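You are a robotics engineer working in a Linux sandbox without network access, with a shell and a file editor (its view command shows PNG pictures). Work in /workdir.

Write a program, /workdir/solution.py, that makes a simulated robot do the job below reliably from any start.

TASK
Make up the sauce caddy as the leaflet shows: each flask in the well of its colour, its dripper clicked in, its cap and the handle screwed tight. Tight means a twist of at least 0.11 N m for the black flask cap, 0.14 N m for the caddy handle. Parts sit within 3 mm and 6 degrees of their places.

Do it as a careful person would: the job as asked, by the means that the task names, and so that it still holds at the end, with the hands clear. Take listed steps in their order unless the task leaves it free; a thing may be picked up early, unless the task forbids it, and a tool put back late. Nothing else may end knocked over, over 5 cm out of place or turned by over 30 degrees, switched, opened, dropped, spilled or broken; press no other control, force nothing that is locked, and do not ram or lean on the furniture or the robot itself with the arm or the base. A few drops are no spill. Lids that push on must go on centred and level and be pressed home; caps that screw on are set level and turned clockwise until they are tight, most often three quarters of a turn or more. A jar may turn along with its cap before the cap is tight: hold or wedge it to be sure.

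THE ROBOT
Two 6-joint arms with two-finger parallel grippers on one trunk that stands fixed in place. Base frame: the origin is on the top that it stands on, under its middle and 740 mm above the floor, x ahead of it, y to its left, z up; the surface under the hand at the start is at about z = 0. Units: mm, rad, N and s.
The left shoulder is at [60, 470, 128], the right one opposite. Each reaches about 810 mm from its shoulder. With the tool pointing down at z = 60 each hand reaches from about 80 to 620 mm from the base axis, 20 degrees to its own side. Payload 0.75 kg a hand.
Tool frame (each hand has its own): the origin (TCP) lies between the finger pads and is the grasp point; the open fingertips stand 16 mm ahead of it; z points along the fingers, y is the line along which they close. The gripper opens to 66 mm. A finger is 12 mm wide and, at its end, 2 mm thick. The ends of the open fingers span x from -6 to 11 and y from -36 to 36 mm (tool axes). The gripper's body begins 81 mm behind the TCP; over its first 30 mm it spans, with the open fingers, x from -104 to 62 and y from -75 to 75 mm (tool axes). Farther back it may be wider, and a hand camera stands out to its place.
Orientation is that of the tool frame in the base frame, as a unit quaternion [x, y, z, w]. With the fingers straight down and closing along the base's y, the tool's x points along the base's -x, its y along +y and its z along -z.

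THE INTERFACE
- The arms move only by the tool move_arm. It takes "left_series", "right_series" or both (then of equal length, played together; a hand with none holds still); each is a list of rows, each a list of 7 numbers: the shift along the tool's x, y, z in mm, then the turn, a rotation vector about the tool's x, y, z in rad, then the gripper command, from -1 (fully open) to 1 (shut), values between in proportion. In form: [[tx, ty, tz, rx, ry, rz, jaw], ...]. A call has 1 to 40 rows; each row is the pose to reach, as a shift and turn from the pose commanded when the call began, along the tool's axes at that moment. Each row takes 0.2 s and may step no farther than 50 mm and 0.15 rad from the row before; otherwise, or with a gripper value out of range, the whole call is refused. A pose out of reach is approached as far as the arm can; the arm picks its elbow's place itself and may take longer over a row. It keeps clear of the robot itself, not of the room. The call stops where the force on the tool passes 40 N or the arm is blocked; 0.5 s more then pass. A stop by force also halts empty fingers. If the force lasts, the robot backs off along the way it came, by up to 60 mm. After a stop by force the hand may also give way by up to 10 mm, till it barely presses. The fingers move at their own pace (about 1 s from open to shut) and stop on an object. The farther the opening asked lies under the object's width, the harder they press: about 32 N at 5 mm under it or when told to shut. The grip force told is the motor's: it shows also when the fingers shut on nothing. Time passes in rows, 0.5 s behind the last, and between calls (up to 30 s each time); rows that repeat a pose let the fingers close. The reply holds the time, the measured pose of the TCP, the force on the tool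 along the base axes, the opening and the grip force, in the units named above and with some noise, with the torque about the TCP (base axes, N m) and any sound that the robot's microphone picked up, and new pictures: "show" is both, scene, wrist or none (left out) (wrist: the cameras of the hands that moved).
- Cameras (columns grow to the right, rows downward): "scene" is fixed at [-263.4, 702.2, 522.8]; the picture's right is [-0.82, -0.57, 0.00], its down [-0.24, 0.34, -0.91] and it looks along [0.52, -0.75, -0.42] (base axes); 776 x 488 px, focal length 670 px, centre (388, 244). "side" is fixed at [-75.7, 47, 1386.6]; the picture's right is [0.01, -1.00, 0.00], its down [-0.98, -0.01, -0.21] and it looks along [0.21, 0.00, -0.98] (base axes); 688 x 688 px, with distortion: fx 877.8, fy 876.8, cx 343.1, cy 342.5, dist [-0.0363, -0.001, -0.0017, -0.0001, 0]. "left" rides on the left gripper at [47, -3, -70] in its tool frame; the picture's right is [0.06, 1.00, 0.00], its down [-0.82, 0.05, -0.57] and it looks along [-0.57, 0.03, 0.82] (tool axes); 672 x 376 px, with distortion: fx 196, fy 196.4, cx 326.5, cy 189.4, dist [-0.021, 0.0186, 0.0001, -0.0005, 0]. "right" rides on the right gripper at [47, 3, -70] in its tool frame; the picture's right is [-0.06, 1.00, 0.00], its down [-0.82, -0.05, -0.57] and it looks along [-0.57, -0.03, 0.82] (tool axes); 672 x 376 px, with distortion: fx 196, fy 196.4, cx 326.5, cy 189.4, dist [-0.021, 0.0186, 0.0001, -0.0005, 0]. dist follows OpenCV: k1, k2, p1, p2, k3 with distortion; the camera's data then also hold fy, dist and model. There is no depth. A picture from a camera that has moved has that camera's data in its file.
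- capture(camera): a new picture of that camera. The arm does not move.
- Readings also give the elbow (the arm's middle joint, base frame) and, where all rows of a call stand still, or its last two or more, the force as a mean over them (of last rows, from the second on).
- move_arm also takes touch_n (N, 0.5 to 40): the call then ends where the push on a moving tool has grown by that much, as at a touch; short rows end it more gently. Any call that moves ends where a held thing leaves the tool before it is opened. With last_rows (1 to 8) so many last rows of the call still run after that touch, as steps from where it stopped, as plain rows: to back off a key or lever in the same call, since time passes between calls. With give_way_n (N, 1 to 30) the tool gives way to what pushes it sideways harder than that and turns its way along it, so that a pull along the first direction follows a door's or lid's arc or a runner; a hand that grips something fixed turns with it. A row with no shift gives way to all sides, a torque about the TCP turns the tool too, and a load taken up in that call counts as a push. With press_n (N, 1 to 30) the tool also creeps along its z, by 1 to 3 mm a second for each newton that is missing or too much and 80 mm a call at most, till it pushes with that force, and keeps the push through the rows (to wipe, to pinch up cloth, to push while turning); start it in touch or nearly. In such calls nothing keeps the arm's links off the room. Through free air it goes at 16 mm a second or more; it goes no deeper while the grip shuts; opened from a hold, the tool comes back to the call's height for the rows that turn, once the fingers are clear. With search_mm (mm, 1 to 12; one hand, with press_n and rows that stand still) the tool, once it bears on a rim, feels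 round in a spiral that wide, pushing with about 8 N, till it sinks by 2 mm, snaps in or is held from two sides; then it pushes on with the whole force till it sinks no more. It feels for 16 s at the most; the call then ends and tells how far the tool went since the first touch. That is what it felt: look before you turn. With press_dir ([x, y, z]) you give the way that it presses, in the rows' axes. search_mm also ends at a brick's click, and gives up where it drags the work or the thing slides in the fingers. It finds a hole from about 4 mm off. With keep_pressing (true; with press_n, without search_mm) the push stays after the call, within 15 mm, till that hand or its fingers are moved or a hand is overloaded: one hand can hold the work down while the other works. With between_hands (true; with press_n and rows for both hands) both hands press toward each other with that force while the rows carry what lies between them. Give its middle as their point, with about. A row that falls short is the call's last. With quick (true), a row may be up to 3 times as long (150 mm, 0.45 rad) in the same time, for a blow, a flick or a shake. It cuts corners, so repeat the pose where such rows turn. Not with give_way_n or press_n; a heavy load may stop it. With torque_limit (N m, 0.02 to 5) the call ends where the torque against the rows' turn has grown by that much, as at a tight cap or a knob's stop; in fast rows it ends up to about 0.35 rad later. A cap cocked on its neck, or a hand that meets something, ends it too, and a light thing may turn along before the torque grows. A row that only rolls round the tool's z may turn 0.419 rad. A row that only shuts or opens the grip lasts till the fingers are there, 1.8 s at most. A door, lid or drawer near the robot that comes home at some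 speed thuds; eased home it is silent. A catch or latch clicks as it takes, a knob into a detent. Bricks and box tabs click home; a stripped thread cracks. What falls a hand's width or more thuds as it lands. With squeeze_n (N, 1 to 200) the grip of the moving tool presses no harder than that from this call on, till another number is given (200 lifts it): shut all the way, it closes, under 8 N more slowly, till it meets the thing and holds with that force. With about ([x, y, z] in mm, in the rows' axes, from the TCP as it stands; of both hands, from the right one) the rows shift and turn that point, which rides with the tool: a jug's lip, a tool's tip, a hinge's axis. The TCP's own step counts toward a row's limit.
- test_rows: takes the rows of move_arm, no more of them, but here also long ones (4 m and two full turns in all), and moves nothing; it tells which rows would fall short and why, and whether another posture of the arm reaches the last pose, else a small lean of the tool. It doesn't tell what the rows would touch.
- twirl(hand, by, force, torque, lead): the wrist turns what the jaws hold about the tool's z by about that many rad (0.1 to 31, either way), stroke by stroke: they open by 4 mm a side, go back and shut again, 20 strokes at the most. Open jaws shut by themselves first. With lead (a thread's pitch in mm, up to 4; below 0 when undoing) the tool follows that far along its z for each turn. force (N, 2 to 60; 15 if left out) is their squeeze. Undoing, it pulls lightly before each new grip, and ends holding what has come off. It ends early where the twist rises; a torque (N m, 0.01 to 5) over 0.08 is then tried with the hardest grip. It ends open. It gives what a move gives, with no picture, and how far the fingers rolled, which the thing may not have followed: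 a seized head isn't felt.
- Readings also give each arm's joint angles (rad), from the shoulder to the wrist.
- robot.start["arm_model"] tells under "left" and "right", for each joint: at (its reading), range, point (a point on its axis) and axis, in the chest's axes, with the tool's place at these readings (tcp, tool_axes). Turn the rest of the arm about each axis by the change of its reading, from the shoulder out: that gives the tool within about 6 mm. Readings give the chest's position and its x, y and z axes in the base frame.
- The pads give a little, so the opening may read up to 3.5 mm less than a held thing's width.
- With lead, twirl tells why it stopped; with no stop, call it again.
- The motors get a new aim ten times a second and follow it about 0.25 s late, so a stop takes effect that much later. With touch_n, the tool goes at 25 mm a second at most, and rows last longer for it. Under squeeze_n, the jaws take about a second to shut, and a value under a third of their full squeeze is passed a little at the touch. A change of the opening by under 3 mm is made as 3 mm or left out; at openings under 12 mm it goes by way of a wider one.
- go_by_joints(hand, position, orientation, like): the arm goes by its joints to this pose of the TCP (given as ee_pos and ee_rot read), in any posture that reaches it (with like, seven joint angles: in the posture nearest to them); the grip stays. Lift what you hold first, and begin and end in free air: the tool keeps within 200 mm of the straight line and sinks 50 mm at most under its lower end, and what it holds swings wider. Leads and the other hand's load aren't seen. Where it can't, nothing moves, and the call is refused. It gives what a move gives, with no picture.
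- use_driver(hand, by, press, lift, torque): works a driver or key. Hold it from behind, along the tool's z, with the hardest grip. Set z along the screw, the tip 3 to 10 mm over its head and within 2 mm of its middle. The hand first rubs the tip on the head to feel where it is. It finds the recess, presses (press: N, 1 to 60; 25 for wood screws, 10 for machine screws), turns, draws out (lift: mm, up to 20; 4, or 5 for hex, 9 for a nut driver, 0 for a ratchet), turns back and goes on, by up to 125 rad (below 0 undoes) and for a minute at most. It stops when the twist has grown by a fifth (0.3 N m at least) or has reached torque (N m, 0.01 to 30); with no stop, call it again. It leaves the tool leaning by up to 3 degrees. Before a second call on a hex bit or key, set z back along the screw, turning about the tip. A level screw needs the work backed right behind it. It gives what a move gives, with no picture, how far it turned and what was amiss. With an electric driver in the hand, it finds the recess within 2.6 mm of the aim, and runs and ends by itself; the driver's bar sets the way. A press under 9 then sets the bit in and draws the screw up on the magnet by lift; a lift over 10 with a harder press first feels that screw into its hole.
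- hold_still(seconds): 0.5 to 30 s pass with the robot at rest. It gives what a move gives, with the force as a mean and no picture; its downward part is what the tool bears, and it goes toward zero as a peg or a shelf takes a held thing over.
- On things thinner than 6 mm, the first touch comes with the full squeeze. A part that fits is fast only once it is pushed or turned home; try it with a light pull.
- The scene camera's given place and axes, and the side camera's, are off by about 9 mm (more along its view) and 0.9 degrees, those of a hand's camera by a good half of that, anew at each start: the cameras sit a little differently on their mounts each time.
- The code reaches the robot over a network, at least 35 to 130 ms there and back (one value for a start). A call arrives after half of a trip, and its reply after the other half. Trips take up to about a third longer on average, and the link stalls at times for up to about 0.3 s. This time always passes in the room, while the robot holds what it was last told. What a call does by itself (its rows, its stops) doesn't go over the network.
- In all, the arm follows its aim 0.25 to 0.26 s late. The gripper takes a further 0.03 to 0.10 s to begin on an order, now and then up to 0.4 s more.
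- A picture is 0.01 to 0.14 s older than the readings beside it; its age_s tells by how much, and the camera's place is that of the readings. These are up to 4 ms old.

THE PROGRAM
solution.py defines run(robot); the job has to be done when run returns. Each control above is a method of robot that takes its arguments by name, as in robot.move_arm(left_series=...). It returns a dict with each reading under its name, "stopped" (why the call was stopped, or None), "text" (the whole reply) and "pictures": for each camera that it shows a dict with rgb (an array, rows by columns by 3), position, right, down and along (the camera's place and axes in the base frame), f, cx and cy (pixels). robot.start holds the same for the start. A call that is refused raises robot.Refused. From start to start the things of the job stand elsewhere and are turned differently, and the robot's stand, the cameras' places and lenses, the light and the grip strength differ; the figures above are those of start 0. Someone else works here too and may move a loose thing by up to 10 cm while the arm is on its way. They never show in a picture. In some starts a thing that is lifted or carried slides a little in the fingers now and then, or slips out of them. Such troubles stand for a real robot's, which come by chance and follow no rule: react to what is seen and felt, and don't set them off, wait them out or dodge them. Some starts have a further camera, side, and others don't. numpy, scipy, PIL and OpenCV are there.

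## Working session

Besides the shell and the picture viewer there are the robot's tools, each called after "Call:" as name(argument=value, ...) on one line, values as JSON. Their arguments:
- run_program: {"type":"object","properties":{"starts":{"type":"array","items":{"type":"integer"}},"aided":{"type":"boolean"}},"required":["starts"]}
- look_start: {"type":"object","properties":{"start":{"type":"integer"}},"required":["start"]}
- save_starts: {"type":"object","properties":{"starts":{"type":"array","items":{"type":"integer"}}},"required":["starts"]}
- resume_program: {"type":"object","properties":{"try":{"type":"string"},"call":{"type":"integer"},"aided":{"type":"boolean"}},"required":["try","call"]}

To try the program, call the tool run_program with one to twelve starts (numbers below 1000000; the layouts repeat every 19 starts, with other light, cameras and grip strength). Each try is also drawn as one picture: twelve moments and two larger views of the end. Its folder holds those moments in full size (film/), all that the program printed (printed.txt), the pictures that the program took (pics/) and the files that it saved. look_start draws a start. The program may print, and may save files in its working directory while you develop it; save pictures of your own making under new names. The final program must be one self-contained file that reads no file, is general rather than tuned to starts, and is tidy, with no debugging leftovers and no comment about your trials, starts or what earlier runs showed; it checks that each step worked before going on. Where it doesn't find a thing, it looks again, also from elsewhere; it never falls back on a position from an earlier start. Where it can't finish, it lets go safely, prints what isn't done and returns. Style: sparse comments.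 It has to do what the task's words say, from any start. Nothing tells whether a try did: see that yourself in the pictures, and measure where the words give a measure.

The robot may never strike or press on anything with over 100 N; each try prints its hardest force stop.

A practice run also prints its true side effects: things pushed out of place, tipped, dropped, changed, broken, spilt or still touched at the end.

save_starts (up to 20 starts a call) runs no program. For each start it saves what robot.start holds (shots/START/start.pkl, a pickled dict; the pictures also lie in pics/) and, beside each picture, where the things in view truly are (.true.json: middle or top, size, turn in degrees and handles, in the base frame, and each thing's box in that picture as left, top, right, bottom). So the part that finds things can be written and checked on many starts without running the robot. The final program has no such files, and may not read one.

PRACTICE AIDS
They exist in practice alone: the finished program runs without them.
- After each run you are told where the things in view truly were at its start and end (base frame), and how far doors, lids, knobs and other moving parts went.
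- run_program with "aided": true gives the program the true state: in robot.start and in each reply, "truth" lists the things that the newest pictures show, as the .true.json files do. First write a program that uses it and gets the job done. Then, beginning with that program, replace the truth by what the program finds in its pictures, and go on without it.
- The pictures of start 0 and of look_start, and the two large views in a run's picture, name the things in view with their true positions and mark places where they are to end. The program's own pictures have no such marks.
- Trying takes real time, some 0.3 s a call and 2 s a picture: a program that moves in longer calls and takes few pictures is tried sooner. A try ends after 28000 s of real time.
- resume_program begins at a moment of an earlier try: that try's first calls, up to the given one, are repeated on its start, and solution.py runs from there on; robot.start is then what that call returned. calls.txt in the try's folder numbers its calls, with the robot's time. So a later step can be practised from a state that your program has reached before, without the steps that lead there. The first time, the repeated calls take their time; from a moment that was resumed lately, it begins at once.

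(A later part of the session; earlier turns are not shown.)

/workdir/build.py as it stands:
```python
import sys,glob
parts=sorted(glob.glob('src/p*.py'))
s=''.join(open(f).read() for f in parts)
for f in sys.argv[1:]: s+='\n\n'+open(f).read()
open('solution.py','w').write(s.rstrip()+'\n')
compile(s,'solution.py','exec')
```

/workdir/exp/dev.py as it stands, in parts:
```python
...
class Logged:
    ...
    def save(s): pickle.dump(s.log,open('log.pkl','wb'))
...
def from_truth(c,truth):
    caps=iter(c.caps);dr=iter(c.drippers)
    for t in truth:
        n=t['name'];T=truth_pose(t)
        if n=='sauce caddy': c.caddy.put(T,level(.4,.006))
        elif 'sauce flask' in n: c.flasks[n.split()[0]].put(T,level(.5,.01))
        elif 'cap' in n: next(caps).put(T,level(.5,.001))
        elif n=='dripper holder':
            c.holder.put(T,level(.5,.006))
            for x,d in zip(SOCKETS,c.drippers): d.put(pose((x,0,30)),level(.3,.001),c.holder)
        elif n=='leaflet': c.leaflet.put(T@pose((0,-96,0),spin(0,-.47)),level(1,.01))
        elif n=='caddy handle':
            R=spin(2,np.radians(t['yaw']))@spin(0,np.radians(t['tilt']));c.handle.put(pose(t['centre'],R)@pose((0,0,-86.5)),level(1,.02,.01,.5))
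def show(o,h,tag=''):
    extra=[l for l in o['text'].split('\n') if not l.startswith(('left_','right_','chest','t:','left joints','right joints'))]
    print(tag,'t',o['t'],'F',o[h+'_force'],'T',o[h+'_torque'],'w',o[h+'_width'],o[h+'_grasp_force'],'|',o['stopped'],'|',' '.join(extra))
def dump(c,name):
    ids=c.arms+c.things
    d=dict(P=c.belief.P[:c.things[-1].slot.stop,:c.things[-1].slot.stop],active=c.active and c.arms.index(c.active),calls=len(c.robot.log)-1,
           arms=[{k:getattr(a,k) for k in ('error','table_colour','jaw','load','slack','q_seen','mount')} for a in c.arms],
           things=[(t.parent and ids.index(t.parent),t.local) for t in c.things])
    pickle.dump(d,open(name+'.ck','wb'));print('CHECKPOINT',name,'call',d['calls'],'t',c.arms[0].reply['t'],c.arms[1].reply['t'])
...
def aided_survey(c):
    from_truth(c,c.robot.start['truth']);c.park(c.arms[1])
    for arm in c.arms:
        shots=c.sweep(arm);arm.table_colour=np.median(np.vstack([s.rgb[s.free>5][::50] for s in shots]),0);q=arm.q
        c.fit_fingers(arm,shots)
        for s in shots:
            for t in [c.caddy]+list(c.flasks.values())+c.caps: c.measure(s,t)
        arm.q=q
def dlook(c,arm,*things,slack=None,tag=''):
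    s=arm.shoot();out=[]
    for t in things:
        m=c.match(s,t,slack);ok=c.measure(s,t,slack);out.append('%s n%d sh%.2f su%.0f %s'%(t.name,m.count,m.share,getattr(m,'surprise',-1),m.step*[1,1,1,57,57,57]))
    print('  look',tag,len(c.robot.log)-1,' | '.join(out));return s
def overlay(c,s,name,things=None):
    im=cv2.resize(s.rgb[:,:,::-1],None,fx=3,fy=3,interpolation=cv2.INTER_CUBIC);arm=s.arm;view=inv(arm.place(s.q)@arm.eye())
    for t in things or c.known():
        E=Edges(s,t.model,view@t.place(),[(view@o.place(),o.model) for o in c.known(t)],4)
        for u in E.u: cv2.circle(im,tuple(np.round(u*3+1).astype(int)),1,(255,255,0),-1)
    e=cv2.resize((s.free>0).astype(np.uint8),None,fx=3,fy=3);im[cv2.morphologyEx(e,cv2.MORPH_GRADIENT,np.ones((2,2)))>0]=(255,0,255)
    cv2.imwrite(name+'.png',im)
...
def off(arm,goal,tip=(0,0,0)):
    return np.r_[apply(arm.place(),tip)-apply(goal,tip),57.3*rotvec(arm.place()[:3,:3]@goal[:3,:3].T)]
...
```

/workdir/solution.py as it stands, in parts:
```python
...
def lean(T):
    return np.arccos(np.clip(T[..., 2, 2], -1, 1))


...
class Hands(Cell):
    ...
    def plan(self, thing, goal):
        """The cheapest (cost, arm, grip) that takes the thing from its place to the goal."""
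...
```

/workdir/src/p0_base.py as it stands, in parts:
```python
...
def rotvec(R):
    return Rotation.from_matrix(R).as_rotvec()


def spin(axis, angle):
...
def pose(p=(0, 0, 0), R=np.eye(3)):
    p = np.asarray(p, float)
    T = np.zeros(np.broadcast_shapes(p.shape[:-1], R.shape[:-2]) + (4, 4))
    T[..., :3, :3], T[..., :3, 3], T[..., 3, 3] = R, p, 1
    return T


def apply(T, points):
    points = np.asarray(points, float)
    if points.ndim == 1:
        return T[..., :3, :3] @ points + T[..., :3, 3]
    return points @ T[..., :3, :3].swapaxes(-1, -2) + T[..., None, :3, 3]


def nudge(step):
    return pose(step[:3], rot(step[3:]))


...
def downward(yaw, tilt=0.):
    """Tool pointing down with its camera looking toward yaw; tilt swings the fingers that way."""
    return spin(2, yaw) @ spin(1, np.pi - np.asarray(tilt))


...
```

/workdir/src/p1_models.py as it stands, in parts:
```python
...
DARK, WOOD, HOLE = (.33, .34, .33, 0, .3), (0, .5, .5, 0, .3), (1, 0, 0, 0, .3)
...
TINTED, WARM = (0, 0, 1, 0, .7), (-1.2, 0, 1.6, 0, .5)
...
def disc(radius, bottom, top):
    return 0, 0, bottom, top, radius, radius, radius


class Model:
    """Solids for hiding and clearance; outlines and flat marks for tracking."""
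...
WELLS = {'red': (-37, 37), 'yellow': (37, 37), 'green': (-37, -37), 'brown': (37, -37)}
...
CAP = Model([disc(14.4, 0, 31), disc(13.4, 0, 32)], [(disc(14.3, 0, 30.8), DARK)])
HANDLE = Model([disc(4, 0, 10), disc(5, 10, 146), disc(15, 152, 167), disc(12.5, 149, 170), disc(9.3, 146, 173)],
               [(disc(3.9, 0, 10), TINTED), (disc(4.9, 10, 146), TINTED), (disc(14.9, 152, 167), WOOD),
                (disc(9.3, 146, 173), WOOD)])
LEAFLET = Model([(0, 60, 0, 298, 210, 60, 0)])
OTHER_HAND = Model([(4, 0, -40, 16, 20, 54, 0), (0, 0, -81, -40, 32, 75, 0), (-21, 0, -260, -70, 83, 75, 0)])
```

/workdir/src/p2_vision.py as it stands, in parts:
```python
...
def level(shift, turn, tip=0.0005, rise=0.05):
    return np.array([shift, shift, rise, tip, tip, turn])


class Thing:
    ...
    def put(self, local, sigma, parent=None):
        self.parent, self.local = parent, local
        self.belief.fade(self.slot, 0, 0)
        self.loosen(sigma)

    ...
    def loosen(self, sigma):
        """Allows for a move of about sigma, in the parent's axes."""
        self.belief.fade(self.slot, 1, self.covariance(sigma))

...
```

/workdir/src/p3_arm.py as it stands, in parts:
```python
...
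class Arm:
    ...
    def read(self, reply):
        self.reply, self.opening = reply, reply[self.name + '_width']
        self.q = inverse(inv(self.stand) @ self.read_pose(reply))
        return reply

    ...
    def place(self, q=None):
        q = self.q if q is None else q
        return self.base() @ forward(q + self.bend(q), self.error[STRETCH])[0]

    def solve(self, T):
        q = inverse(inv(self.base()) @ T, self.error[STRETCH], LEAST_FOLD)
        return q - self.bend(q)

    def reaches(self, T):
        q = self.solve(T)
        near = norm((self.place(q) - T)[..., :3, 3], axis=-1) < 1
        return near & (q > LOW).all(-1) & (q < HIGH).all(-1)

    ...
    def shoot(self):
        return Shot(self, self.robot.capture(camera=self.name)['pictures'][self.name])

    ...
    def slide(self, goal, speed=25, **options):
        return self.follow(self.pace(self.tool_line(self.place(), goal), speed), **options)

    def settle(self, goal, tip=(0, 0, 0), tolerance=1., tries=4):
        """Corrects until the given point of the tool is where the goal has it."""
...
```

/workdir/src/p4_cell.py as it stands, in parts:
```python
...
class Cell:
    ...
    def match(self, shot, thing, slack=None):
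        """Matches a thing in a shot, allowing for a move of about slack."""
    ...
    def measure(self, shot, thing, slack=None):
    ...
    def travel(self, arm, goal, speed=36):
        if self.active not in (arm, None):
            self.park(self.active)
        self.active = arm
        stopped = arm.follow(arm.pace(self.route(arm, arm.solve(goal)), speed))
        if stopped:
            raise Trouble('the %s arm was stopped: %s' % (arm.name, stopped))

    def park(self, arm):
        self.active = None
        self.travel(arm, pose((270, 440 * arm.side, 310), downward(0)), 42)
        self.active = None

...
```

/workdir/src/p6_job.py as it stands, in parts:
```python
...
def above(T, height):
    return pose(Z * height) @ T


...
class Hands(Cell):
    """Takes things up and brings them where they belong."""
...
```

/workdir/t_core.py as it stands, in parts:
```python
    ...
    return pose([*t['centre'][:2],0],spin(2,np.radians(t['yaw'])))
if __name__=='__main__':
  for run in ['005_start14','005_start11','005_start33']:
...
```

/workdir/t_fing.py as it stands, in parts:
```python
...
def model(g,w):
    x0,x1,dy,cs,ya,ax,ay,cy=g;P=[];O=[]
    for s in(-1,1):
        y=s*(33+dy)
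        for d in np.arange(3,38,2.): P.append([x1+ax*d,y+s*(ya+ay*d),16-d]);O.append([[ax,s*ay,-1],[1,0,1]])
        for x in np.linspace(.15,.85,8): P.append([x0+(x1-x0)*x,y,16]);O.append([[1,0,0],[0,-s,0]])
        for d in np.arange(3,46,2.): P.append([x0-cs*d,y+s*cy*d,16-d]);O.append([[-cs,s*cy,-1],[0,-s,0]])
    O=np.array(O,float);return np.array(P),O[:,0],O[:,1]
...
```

View /workdir/v/a.png

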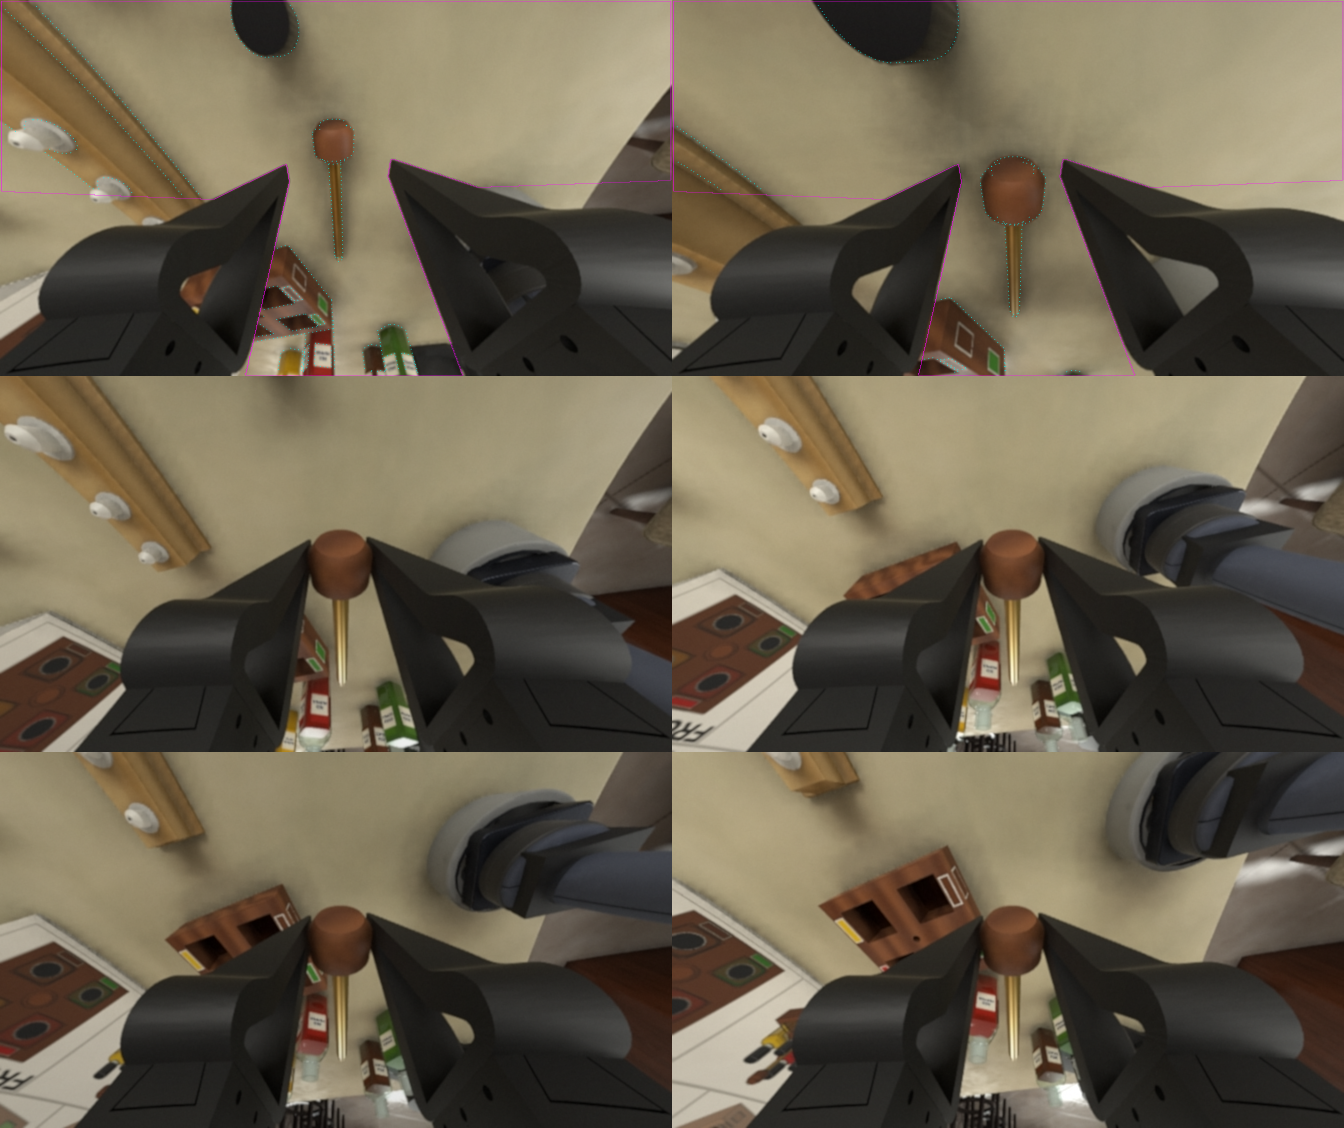

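```bash
cd /workdir && cat > exp/e6.py <<'E'
def tr(r,name):
    return [(t['centre'],t.get('tilt'),t['yaw']) for t in r.last_truth if name in t['name']]
def force(c,s,t,slack=None):
    m=c.match(s,t,slack);t.local=t.local@nudge(m.step);print('  forced',m.share,m.count,m.step*[1,1,1,57,57,57])
def pick(arm,tools):
    q=arm.solve(tools);cost=np.where(arm.reaches(tools),.4*abs(q[:,5])+abs(q[:,3])+8*np.maximum(0,.6-q[:,4]),1e3);i=cost.argmin();print('pick',cost[i],q[i]);return i
def run(robot):
    r=Logged(robot);c=Hands(r);turns=pose(R=spin(2,np.arange(24)*np.pi/12))
    try:
        aided_survey(c);H=c.handle;arm=c.arms[1];h=arm.name
        H.loosen(level(12,.25))
        c.travel(arm,pose((170,-100,200),downward(1.5)));s=dlook(c,arm,c.caddy);force(c,s,H);c.measure(s,H)
        def where():
            p=apply(H.place(),(0,0,70));a=H.place()[:3,2];return pose((*p[:2],20),downward(np.arctan2(-a[1],-a[0])))@pose((-3,0,0))
        arm.grip(36);c.travel(arm,above(where(),60));s=dlook(c,arm,c.caddy,H,slack=level(1,.01));overlay(c,s,'a1')
        G=where();arm.slide(G,12);arm.settle(G);s=dlook(c,arm,H);overlay(c,s,'a2')
        arm.grip(0);show(arm.reply,h,'grip');H.put(inv(arm.place())@H.place(),[1,1.5,1,.02,.02,.03],arm)
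        arm.slide(above(arm.place(),60));s=dlook(c,arm,H);overlay(c,s,'a3');print(tr(r,'handle'),apply(H.place(),H.model.middle))
        giver,taker=arm,c.arms[0]
        F=pose((280,0,310),spin(0,-taker.side*np.pi/4))@pose((0,0,-159.5));tools=F@turns@inv(H.local)
        c.travel(giver,tools[pick(giver,tools)]);s=dlook(c,giver,H,c.caddy,slack=level(.5,.005));c.active=None
        grip=pose((0,0,160.5),spin(0,np.pi));tools=H.place()@turns@grip;grip=turns[pick(taker,tools)]@grip
        taker.grip(56);c.travel(taker,H.place()@grip@pose((0,0,-60)));s=dlook(c,taker,c.caddy,H);overlay(c,s,'a4')
        taker.slide(H.place()@grip,12);s=dlook(c,taker,H);taker.settle(H.place()@grip,tolerance=.8);s=dlook(c,taker,H);overlay(c,s,'a5');print(off(taker,H.place()@grip))
        arm=taker;h=arm.name;arm.grip(0);show(arm.reply,h,'grip');giver.grip(36);arm.read(giver.reply)
        H.put(inv(arm.place())@H.place(),[1,1,1,.01,.01,.001],arm);giver.slide(giver.place()@pose((0,0,-60)));arm.read(giver.reply)
        s=dlook(c,giver,H);overlay(c,s,'a6');s=dlook(c,arm,H);print(H.local,tr(r,'handle'),apply(H.place(),H.model.middle))
        c.park(giver)
        seat=lambda:c.caddy.place()@pose((0,0,40));tools=seat()@turns@inv(H.local);turn=turns[pick(arm,tools)]
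        goal=lambda z,d=(0,0):pose((*d,z))@seat()@turn@inv(H.local)
        rel=lambda:(lambda T:np.r_[T[:3,3],rotvec(T[:3,:3])*57])(inv(seat()@turn)@H.place())
        c.travel(arm,goal(25));s=dlook(c,arm,c.caddy,H);overlay(c,s,'a7');print(tr(r,'handle'),tr(r,'sauce caddy'),apply(H.place(),H.model.middle));dump(c,'upright')
        for j in range(8):
            arm.slide(goal(7),10);s=dlook(c,arm,c.caddy,H,slack=level(.3,.002))
            if j==0: overlay(c,s,'a8')
            arm.settle(goal(3),H.local[:3,3],.6,5);a=rel();arm.slide(goal(-7),4,touching=True);print('DIRECT',a,rel());show(arm.reply,h,'in');s=arm.shoot();print(tr(r,'handle'))
            if rel()[2]<-2.5 and j>3: break
        overlay(c,s,'a9');dump(c,'inhole')
    except Exception: traceback.print_exc(file=sys.stdout)
    finally: r.save()
E
python build.py exp/dev.py exp/e6.py
```

```text
(no output)
```

Call:
run_program(starts=[0], aided=true)

```text
start 0: the program ran to its end; ended at 154 s after 130 calls; force stops 0; side effects: caddy handle is still touched; picture: runs/016_start0/film.png
truly, at the start (base frame, mm): sauce caddy middle [281.0, 52.0, 20.0], turned -85.0 degrees; red sauce flask middle [242.0, 180.0, 62.0], turned 144.0 degrees; yellow sauce flask middle [357.0, 323.0, 62.0], turned -52.0 degrees; green sauce flask middle [122.0, 262.0, 62.0], turned -52.0 degrees; brown sauce flask middle [172.0, 355.0, 62.0], turned -129.0 degrees; white dripper middle [295.0, -119.0, 34.0], turned -92.0 degrees; black flask cap middle [139.0, -217.0, 16.0], turned 78.0 degrees; white dripper middle [294.0, -161.0, 34.0], turned -92.0 degrees; black flask cap middle [470.0, -184.0, 16.0], turned 75.0 degrees; white dripper middle [293.0, -203.0, 34.0], turned -92.0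 degrees; black flask cap middle [382.0, -308.0, 16.0], turned 177.0 degrees; white dripper middle [292.0, -245.0, 34.0], turned -92.0 degrees; black flask cap middle [218.0, -293.0, 16.0], turned -160.0 degrees; caddy handle middle [140.0, -72.0, 10.0], turned 1.0 degrees; dripper holder middle [293.0, -203.0, 15.0], turned -92.0 degrees; leaflet middle [598.0, 141.0, 133.0], turned -86.0 degrees
truly, at the end (base frame, mm): sauce caddy middle [279.0, 56.0, 20.0], turned -86.0 degrees; red sauce flask middle [242.0, 180.0, 62.0], turned 144.0 degrees; yellow sauce flask middle [357.0, 323.0, 62.0], turned -52.0 degrees; green sauce flask middle [122.0, 262.0, 62.0], turned -52.0 degrees; brown sauce flask middle [172.0, 355.0, 62.0], turned -129.0 degrees; white dripper middle [295.0, -119.0, 34.0], turned -92.0 degrees; black flask cap middle [139.0, -217.0, 16.0], turned 78.0 degrees; white dripper middle [294.0, -161.0, 34.0], turned -92.0 degrees; black flask cap middle [470.0, -184.0, 16.0], turned 75.0 degrees; white dripper middle [293.0, -203.0, 34.0], turned -92.0 degrees; black flask cap middle [382.0, -308.0, 16.0], turned 177.0 degrees; white dripper middle [292.0, -245.0, 34.0], turned -92.0 degrees; black flask cap middle [218.0, -293.0, 16.0], turned -160.0 degrees; caddy handle middle [279.0, 60.0, 127.0], turned -146.0 degrees; dripper holder middle [293.0, -203.0, 15.0], turned -92.0 degrees; leaflet middle [598.0, 141.0, 133.0], turned -86.0 degrees
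26 -0.   -0.18] [-0.53  1.44 -4.26  0.49  0.52 -0.41]
in t 108.9 F [3.8, -10.5, 3.9] T [0.24, -0.19, 0.12] w 27.8 31.8 | None | 
[([281.0, 53.0, 120.0], 0, -146.0)]
  look  73 caddy n514 sh0.56 su19 [-1.08 -1.12 -0.04 -0.01  0.01 -0.29] | handle n139 sh0.65 su0 [-0.02 -0.    0.03 -0.05  0.   -0.  ]
DIRECT [-0.5   0.06  3.91  0.04  0.07  0.14] [-2.79 -0.01  2.65  0.17  1.11  0.04]
in t 116.5 F [3.5, -5.5, 9.4] T [0.23, 0.17, 0.04] w 27.8 32.0 | None | 
[([281.0, 53.0, 127.0], 1, -146.0)]
  look  82 caddy n514 sh0.58 su11 [-1.31 -0.1  -0.32  0.02  0.07 -0.23] | handle n141 sh0.65 su0 [ 0.05  0.07 -0.03 -0.01 -0.01  0.  ]
DIRECT [-1.03 -1.69  2.7  -0.25  0.18 -0.07] [-3.55  1.63  2.68  0.45  1.28  0.09]
in t 123.2 F [5.9, -6.0, 9.0] T [0.24, -0.23, -0.06] w 27.8 32.1 | None | 
[([281.0, 54.0, 127.0], 1, -146.0)]
  look  91 caddy n519 sh0.88 su18 [-1.89 -0.23 -0.    0.02  0.01 -0.1 ] | handle n140 sh0.60 su1 [-0.14 -0.17  0.08 -0.06 -0.01 -0.  ]
DIRECT [-0.59  0.35  2.63 -0.02  0.1   0.11] [-1.78  1.92  2.42  0.57  1.07 -0.24]
in t 129.8 F [3.6, -5.8, 9.3] T [0.26, -0.02, 0.11] w 27.8 32.4 | None | 
[([279.0, 58.0, 126.0], 1, -147.0)]
  look  100 caddy n516 sh0.88 su1 [-0.11  0.33  0.07  0.02 -0.01 -0.05] | handle n138 sh0.61 su1 [-0.1  -0.05  0.12 -0.05  0.01 -0.  ]
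DIRECT [ 0.37  0.67  4.64  0.08 -0.02 -0.09] [-3.67  3.19  2.35  0.55  1.06  0.22]
in t 136.5 F [1.9, -4.7, 13.1] T [0.19, 0.08, -0.04] w 27.8 32.2 | None | 
[([279.0, 57.0, 126.0], 2, -146.0)]
  look  109 caddy n518 sh0.88 su0 [-0.13 -0.11  0.02  0.01 -0.01 -0.03] | handle n139 sh0.63 su0 [-0.06  0.06  0.13 -0.03  0.02 -0.  ]
DIRECT [-0.55  0.1   2.61  0.06  0.09  0.17] [-3.49  1.21  2.44  0.41  1.16 -0.34]
in t 140.8 F [2.3, -5.6, 11.1] T [0.18, 0.1, 0.08] w 27.8 32.4 | None | 
[([279.0, 59.0, 127.0], 3, -147.0)]
  look  115 caddy n514 sh0.88 su0 [ 0.15 -0.03  0.07  0.02 -0.01 -0.  ] | handle n140 sh0.56 su0 [-0.09 -0.02  0.14 -0.01  0.   -0.  ]
DIRECT [ 0.15  0.1   3.04  0.17 -0.03 -0.4 ] [-2.62  0.86  2.46  0.53  1.04  0.23]
in t 146.8 F [3.4, -4.5, 7.0] T [0.2, 0.16, -0.08] w 27.8 32.0 | None | 
[([279.0, 61.0, 127.0], 3, -146.0)]
  look  123 caddy n515 sh0.88 su0 [-0.06 -0.13  0.07  0.01 -0.01 -0.01] | handle n141 sh0.57 su0 [ 0.01  0.07  0.14  0.03 -0.02  0.  ]
DIRECT [-2.88 -0.25  3.49  0.03  0.39 -0.07] [-3.79  1.27  2.41  0.52  1.25  0.24]
in t 153.5 F [3.8, -7.8, 7.3] T [0.13, -0.19, -0.1] w 27.8 32.2 | None | 
[([279.0, 60.0, 127.0], 3, -146.0)]
CHECKPOINT inhole call 130 t 153.5 97.9
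```

```bash
cd /workdir && head -32 runs/016_start0/printed.txt | cut -c1-200; python - <<'E'
import cv2,numpy as np
R='/workdir/runs/016_start0/'
ims=[cv2.resize(cv2.imread(R+n+'.png')[100:1000,400:1600],(660,495),interpolation=cv2.INTER_AREA) for n in ('a3','a4','a6','a8')]
cv2.imwrite('/workdir/v/a.png',np.vstack([np.hstack(ims[i:i+2]) for i in (0,2)]));print('ok')
E
```

```text
  look  32 caddy n211 sh0.94 su1 [-0.42  0.61  0.11  0.02  0.01 -0.03]
  forced 0.7941176470588235 136 [ 23.12  -0.32   3.2   -0.27 -14.7   -1.02]
  look  35 caddy n92 sh0.87 su1 [-1.    0.45 -0.12 -0.05 -0.04  0.02] | handle n168 sh0.98 su3 [-2.17 -0.2   0.62 -0.1   0.36  0.01]
  look  39 handle n218 sh1.00 su2 [ 0.39  0.33 -0.34  0.08  0.11  0.03]
grip t 67.0 F [0.7, 4.4, 0.5] T [-0.11, 0.04, 0.08] w 8.5 32.0 | None | 
  look  42 handle n175 sh0.99 su0 [-0.9   0.05 -0.01  0.12 -0.1  -0.01]
[([139.0, -74.0, 69.0], 86, 3.0)] [138.47 -74.29  69.82]
pick 1.1924429291657423 [ 1.03 -0.12  1.81  0.13  0.71  2.65]
  look  44 handle n176 sh0.90 su0 [-0.02  0.05 -0.05 -0.1  -0.04 -0.  ] | caddy n292 sh0.86 su1 [-1.12 -0.12  0.33  0.01  0.08 -0.04]
pick 0.5500107531552619 [-0.97  0.12  1.33 -0.5   1.03 -0.12]
  look  47 caddy n57 sh0.95 su5 [ 1.18 -2.55 -0.19 -0.17  0.01 -0.41] | handle n108 sh0.61 su2 [ 0.61  0.48 -0.13  0.31  0.12 -0.12]
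  look  49 handle n187 sh0.45 su2 [-0.5   0.23  0.42  0.08 -0.06 -0.07]
  look  54 handle n187 sh0.58 su3 [ 0.41  0.37  0.7  -0.05  0.11  0.  ]
[ 1.36 -2.01  1.71 -0.12 -0.35  0.09]
grip t 88.6 F [-0.2, 2.4, 0.0] T [-0.04, 0.17, -0.15] w 27.8 31.4 | None | 
  look  58 handle n171 sh0.95 su1 [-1.13  0.15  0.   -0.09  0.18 -0.01]
  look  59 handle n140 sh0.75 su7 [-0.45 -1.31  1.55 -0.83  0.12  0.01]
[[  0.86  -0.51  -0.01   4.82]
 [ -0.51  -0.86  -0.01   1.3 ]
 [ -0.01   0.01  -1.   160.26]
 [  0.     0.     0.     1.  ]] [([280.0, -53.0, 258.0], 44, -129.0)] [280.14 -52.18 259.04]
pick 0.09674601348339963 [-1.07  0.39  1.13 -0.05  1.6   0.12]
  look  62 caddy n505 sh0.89 su1 [ 0.17  0.57 -0.2   0.04 -0.    0.11] | handle n141 sh0.62 su3 [-0.16  0.21  0.   -0.09  0.01  0.  ]
[([279.0, 53.0, 150.0], 0, -146.0)] [([281.0, 52.0, 20.0], 0, -85.0)] [278.97  53.55 152.15]
CHECKPOINT upright call 62 t 100.9 97.9
  look  64 caddy n517 sh0.89 su0 [-0.11  0.02 -0.09  0.02  0.02  0.04] | handle n139 sh0.60 su1 [ 0.06 -0.06  0.   -0.12 -0.01  0.  ]
DIRECT [-0.27 -0.08  2.41 -0.26 -0.   -0.18] [-0.53  1.44 -4.26  0.49  0.52 -0.41]
in t 108.9 F [3.8, -10.5, 3.9] T [0.24, -0.19, 0.12] w 27.8 31.8 | None | 
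[([281.0, 53.0, 120.0], 0, -146.0)]
  look  73 caddy n514 sh0.56 su19 [-1.08 -1.12 -0.04 -0.01  0.01 -0.29] | handle n139 sh0.65 su0 [-0.02 -0.    0.03 -0.05  0.   -0.  ]
DIRECT [-0.5   0.06  3.91  0.04  0.07  0.14] [-2.79 -0.01  2.65  0.17  1.11  0.04]
in t 116.5 F [3.5, -5.5, 9.4] T [0.23, 0.17, 0.04] w 27.8 32.0 | None | 
ok
```

View /workdir/v/a.png

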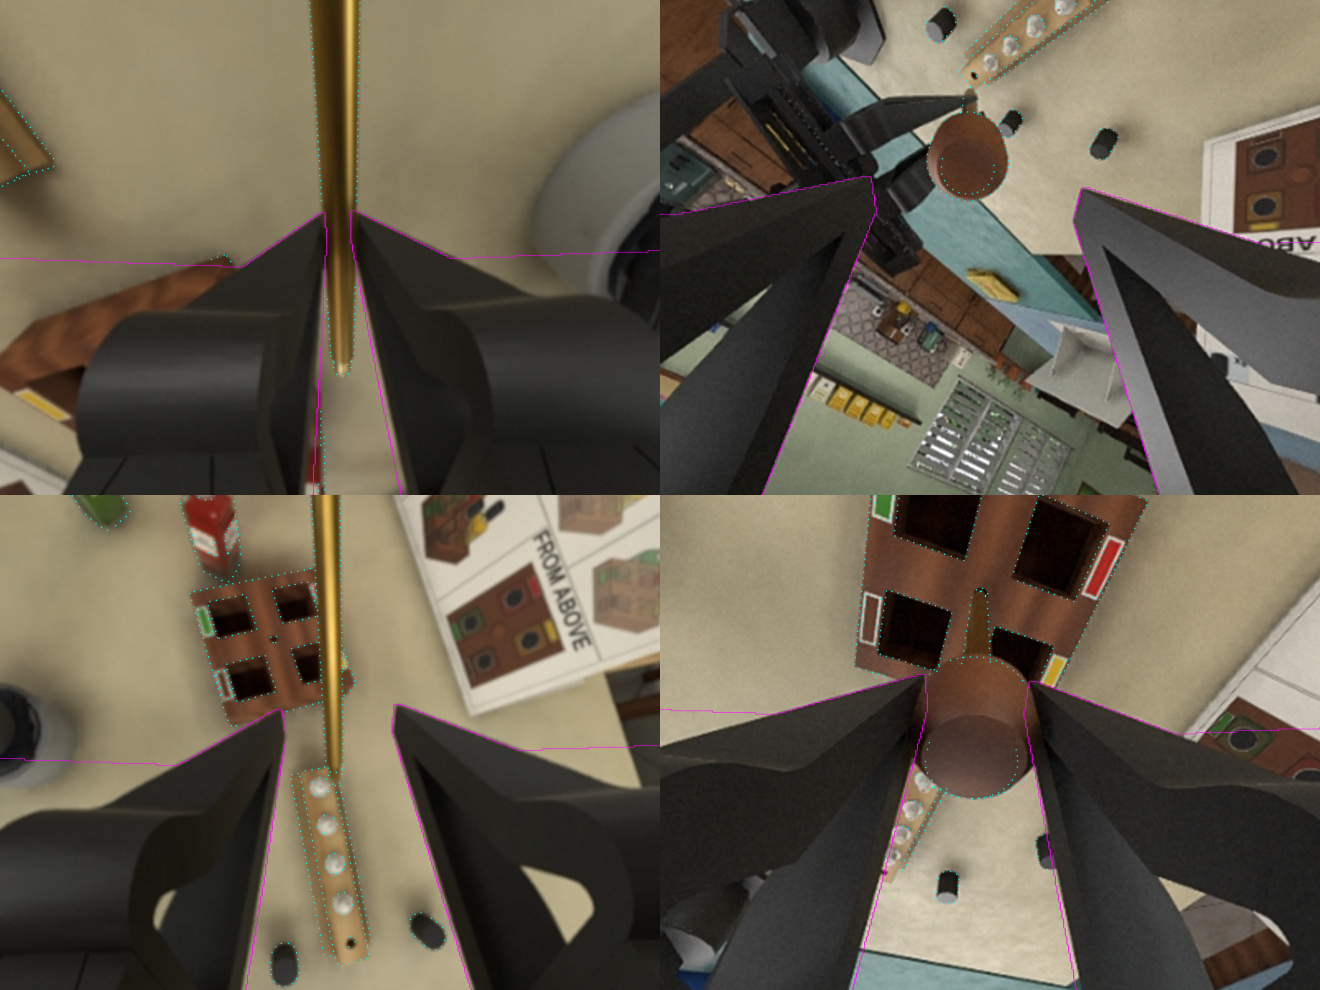

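```bash
cd /workdir && python - <<'E'
import cv2,numpy as np,pickle
R='/workdir/runs/016_start0/'
L=pickle.load(open(R+'log.pkl','rb'))
ims=[]
for i,box in ((35,(250,40,410,200)),(59,(250,80,410,240)),(62,(250,80,410,240))):
    im=L[i][2]['pictures'];im=list(im.values())[0]['rgb'][:,:,::-1];x0,y0,x1,y1=box
    ims.append(cv2.resize(im[y0:y1,x0:x1],None,fx=3,fy=3,interpolation=cv2.INTER_CUBIC))
a=np.hstack(ims)
b=np.hstack([cv2.resize(cv2.imread(R+n+'.png')[y*3:y*3+480,750:1230],(480,480)) for n,y in (('a1',40),('a5',80),('a7',80))])
cv2.imwrite('/workdir/v/a.png',np.vstack([a,b]));print('ok')
E
```

```text
ok
```

View /workdir/v/a.png

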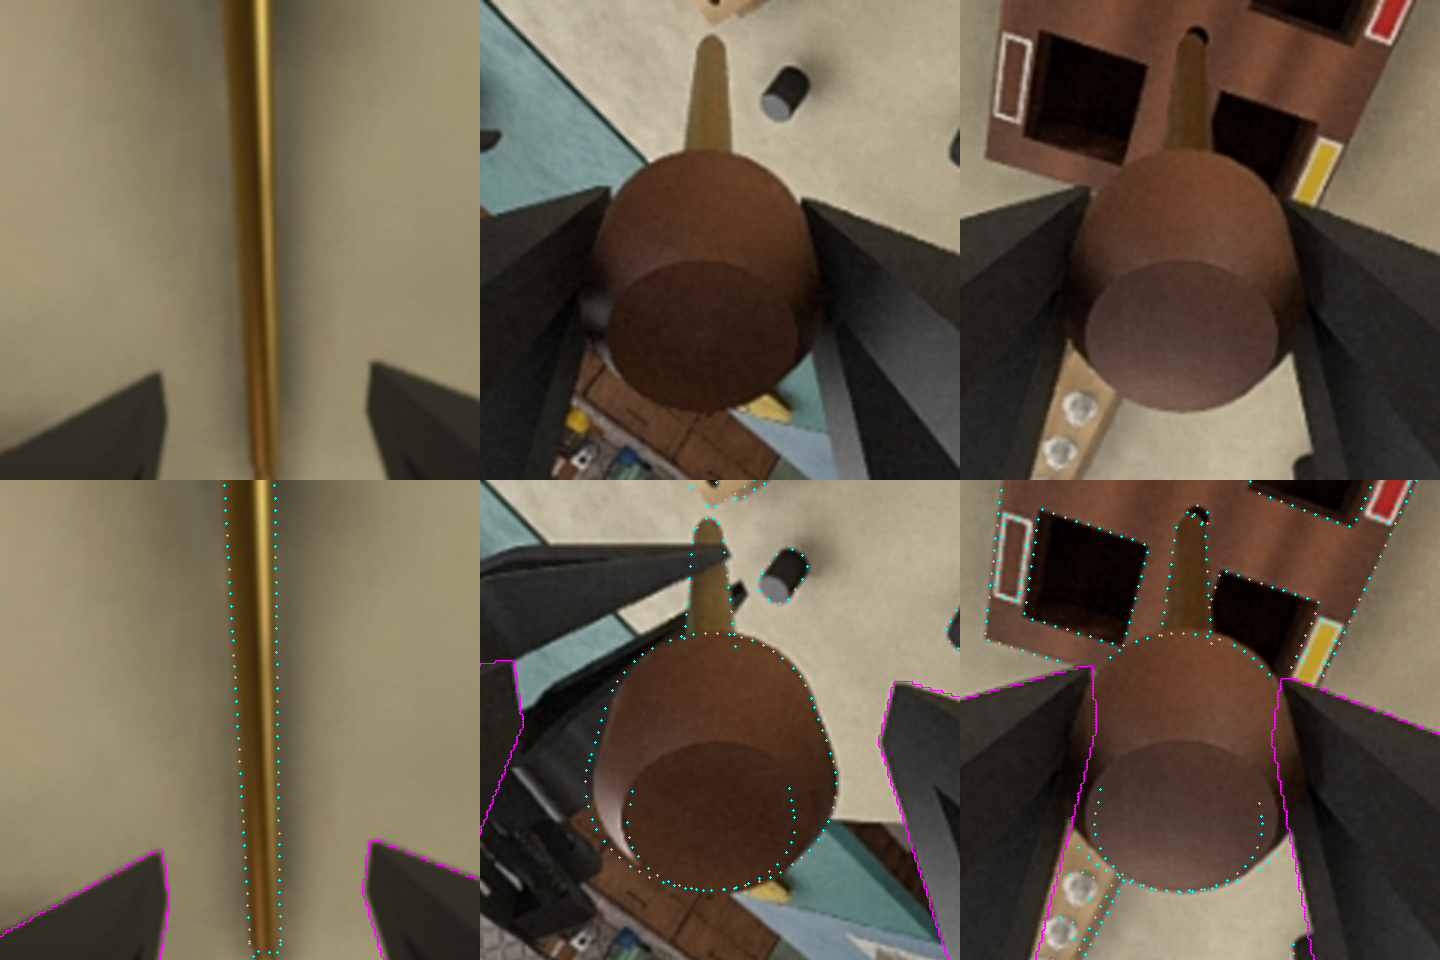

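```bash
cd /workdir && python - <<'E'
s=open('src/p1_models.py').read()
old=s[s.index("HANDLE = Model("):s.index("LEAFLET = ")]
new='''KNOB = [disc(14.9, 153, 165), disc(13.2, 149, 169.5), disc(10.4, 146, 173)]
HANDLE = Model([disc(4, 0, 10), disc(5, 10, 146), *KNOB],
               [(disc(3.9, 0, 10), TINTED), (disc(4.9, 10, 146), TINTED), *((part, WOOD) for part in KNOB)])
'''
open('src/p1_models.py','w').write(s.replace(old,new))
E
python build.py exp/dev.py && cat > t_plan.py <<'E'
exec(open('solution.py').read())
import json,glob
class R: Refused=Exception
def truth(n):
    T={}
    for f in glob.glob('shots/%d/pics/*.true.json'%n)+glob.glob('shots/%d/pics/*.true.json'%(n+19)):
        for t in (lambda j:j if isinstance(j,list) else j['things'])(json.load(open(f))):
            T.setdefault((t['name'],)+tuple(np.round(np.array(t['centre'][:2])/25)),t) if f.startswith('shots/%d/'%n) else 0
    return list(T.values())
if __name__=='__main__':
  for n in range(19):
    r=R();r.start=pickle.load(open('shots/%d/start.pkl'%n,'rb'));c=Hands(r);from_truth(c,truth(n))
    for a in c.arms: a.q=a.solve(pose((270,440*a.side,310),downward(0)))
    out=[]
    f=lambda p:'--' if p[1] is None else '%s%d'%(p[1].name[0],180-np.degrees(lean(p[2]))+.5)
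    for col,fl in c.flasks.items():
        seat=pose((*WELLS[col],8))
        if fl.local is None: out.append('??');fl.put(seat,level(0,0),c.caddy);continue
        out.append(f(c.plan(fl,c.caddy.place()@seat)));fl.put(seat,level(0,0),c.caddy)
    for parts,z in ((c.drippers,124),(c.caps,110)):
        out.append('|')
        for fl in c.flasks.values():
            out.append('/'.join(f(c.plan(d,fl.place()@pose((0,0,z)))) for d in parts if d.local is not None))
    sc=[min(norm(fl.place()[:2,3]-a.stand[:2,3]) for a in c.arms) for fl in c.flasks.values()]
    hd=[norm(c.caddy.place()[:2,3]-a.stand[:2,3]) for a in c.arms]
    hh=[norm(apply(c.handle.place(),(0,0,80))[:2]-a.stand[:2,3]) for a in c.arms] if c.handle.local is not None else [0,0]
    print(n,' '.join(out),'\n    caps',np.round(max(sc)),'knob',np.round(hd),'handle',np.round(hh),np.round(c.caddy.place()[:2,3]))
E
python t_plan.py
```

```text
0 l10 l10 l10 l10 | l20/r20/r20/r20 r10/r10/r10/r10 r20/r20/r20/r20 r0/r0/r0/r0 | r20/r20/r20/r20 r10/r10/r10/r10 r10/r10/r10/r10 r0/r0/r0/r0 
    caps 522.0 knob [473. 567.] handle [541. 412.] [281.  52.]
1 l10 l10 l10 l10 | r0/r0/r0/r0 r0/r0/r0/r0 l10/r20/r20/r20 r10/r10/r10/r10 | l40/r0/r0/l0 l40/r0/r0/l0 l40/r10/r10/l0 l40/r10/r10/l0 
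    caps 459.0 knob [418. 538.] handle [581. 482.] [144.  61.]
2 l10 l10 l10 l10 | r10/r10/r10/r10 l10/l20/r30/r30 l10/r20/r20/r20 l10/l20/l30/r30 | r10/r10/r10/r10 r30/r30/l20/r30 r10/r10/r10/r10 r30/r30/l20/r30 
    caps 498.0 knob [446. 607.] handle [573. 464.] [293.  90.]
3 r10 l10 l10 l10 | r0/r0/r0/r0 r0/r0/r0/r0 r20/r20/r20/r20 r10/r10/r10/r10 | r0/r0/r0/r0 r0/r0/r0/r0 r10/r10/r10/r10 r10/r10/r10/r10 
    caps 498.0 knob [449. 539.] handle [818. 359.] [211.  47.]
4 l10 l10 l10 l10 | r20/r20/r20/r20 r0/r0/r0/r0 r10/r0/r0/r0 r0/r0/r0/r0 | l0/r30/r20/r20 r0/r0/r0/r0 l0/r30/r10/r10 r0/r0/r0/r0 
    caps 526.0 knob [512. 537.] handle [782. 391.] [292.  14.]
5 r20 l20 r10 l30 | r0/r0/r0/r0 r0/r0/r0/r0 r0/r0/r0/r0 r0/r0/r0/r0 | r0/r0/r0/r0 r0/r0/r0/r0 r0/r0/r0/r0 r0/r0/r0/r0 
    caps 518.0 knob [615. 469.] handle [945. 198.] [327. -84.]
6 l10 l10 l10 l10 | r20/r20/r20/r20 r40/l30/l40/r40 r30/l30/r30/r30 --/l30/l40/-- | r20/r20/r20/r20 r30/r30/l30/l30 r30/r30/l30/l30 --/--/l30/l30 
    caps 578.0 knob [526. 661.] handle [787. 287.] [419.  85.]
7 l10 l10 l10 r20 | l10/l20/l30/r30 l10/r20/r20/r20 l10/l20/r20/r20 r0/r0/r0/r0 | l0/l20/r30/r30 l0/r10/r10/r10 l0/l20/r20/r20 l0/r10/r10/r10 
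    caps 528.0 knob [476. 600.] handle [866. 176.] [320.  71.]
8 l10 l10 l10 -- | r0/r0/r0/r0 r10/r10/r10/r10 r0/r0/r0/r0 r0/r0/r0/r0 | r0/r0/r0/r0 r10/r10/r10/r10 r0/r0/r0/r0 r0/r0/r0/r0 
    caps 556.0 knob [561. 508.] handle [624. 320.] [314. -30.]
9 l10 l10 l10 l10 | l20/l30/l40/r40 l20/r20/r20/r20 l20/l30/l40/r40 r20/r20/r20/r20 | r40/r40/r40/r40 r20/r20/r20/r20 r40/r40/r40/r40 r20/r20/r20/r20 
    caps 588.0 knob [538. 640.] handle [820. 232.] [413.  64.]
10 l20 l10 l10 l10 | r0/r0/r0/r0 r0/r0/r0/r0 r10/r10/r10/r10 r10/r10/r10/r10 | r0/r0/r0/r0 r0/r0/r0/r0 r10/r40/l0/r10 r10/r40/l0/r10 
    caps 541.0 knob [540. 528.] handle [777. 264.] [313.  -7.]
11 l10 l10 l10 l10 | r0/r0/r0/r0 r10/r10/r10/r10 r0/r0/r0/r0 r0/r0/r0/r0 | r0/r0/r0/r0 r10/r30/r10/l0 r0/r0/r0/r0 r0/r0/r0/r0 
    caps 485.0 knob [475. 508.] handle [688. 279.] [204.  17.]
12 l10 l10 l10 l10 | r30/l30/r30/r30 r10/r10/r10/r10 r20/r20/r20/r20 r0/r0/r0/r0 | l20/l30/r30/r30 r10/r10/r10/r10 l20/r20/r20/r20 r0/r0/r0/r0 
    caps 525.0 knob [474. 592.] handle [604. 640.] [309.  67.]
13 l20 l30 l10 r10 | r10/r10/r10/r10 r0/r0/r0/r0 r0/r0/r0/r0 r0/r0/r0/r0 | r10/r10/r10/r10 r0/r0/r0/r0 r0/r0/r0/r0 r0/r0/r0/r0 
    caps 549.0 knob [564. 513.] handle [959. 375.] [323. -29.]
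14 l10 l10 l10 l10 | r10/r10/r10/r10 r0/r0/r0/r0 r0/r0/r0/r0 r0/r0/r0/r0 | r10/r10/r10/r10 r0/r0/r0/r0 r0/r0/r0/r0 r0/r0/r0/r0 
    caps 512.0 knob [483. 526.] handle [721. 222.] [243.  23.]
15 l10 l10 l10 l10 | l0/l10/l20/r20 l0/r0/r0/r0 l0/l10/r20/r20 l0/r0/r0/r0 | r20/r20/r20/l0 r0/r0/r0/l0 r20/r20/r20/l0 r0/r0/r0/l0 
    caps 464.0 knob [414. 566.] handle [770. 215.] [196.  79.]
16 l10 r40 l10 l10 | r0/r0/r0/r0 r0/r0/r0/r0 r0/r0/r0/r0 r0/r0/r0/r0 | r0/r0/r0/r0 r0/r0/r0/r0 r0/r0/r0/r0 r0/r0/r0/r0 
    caps 548.0 knob [576. 497.] handle [648. 608.] [318. -45.]
17 l10 r30 l10 l10 | r30/r30/r30/r30 r10/r10/r10/r10 r20/r20/r20/r20 r0/r0/r0/r0 | r30/l0/l0/r30 r10/l0/l0/r10 r20/l0/l0/r20 r0/l0/l0/r0 
    caps 536.0 knob [484. 586.] handle [890. 331.] [314.  58.]
18 l10 l10 l10 l10 | r20/r20/r20/r20 r30/l30/r30/r30 r0/r0/r0/r0 r10/r10/r10/r10 | r20/r20/r20/r20 r20/l20/r20/r20 r0/r0/r0/r0 r10/r10/r10/r10 
    caps 526.0 knob [474. 580.] handle [646. 303.] [297.  59.]
```

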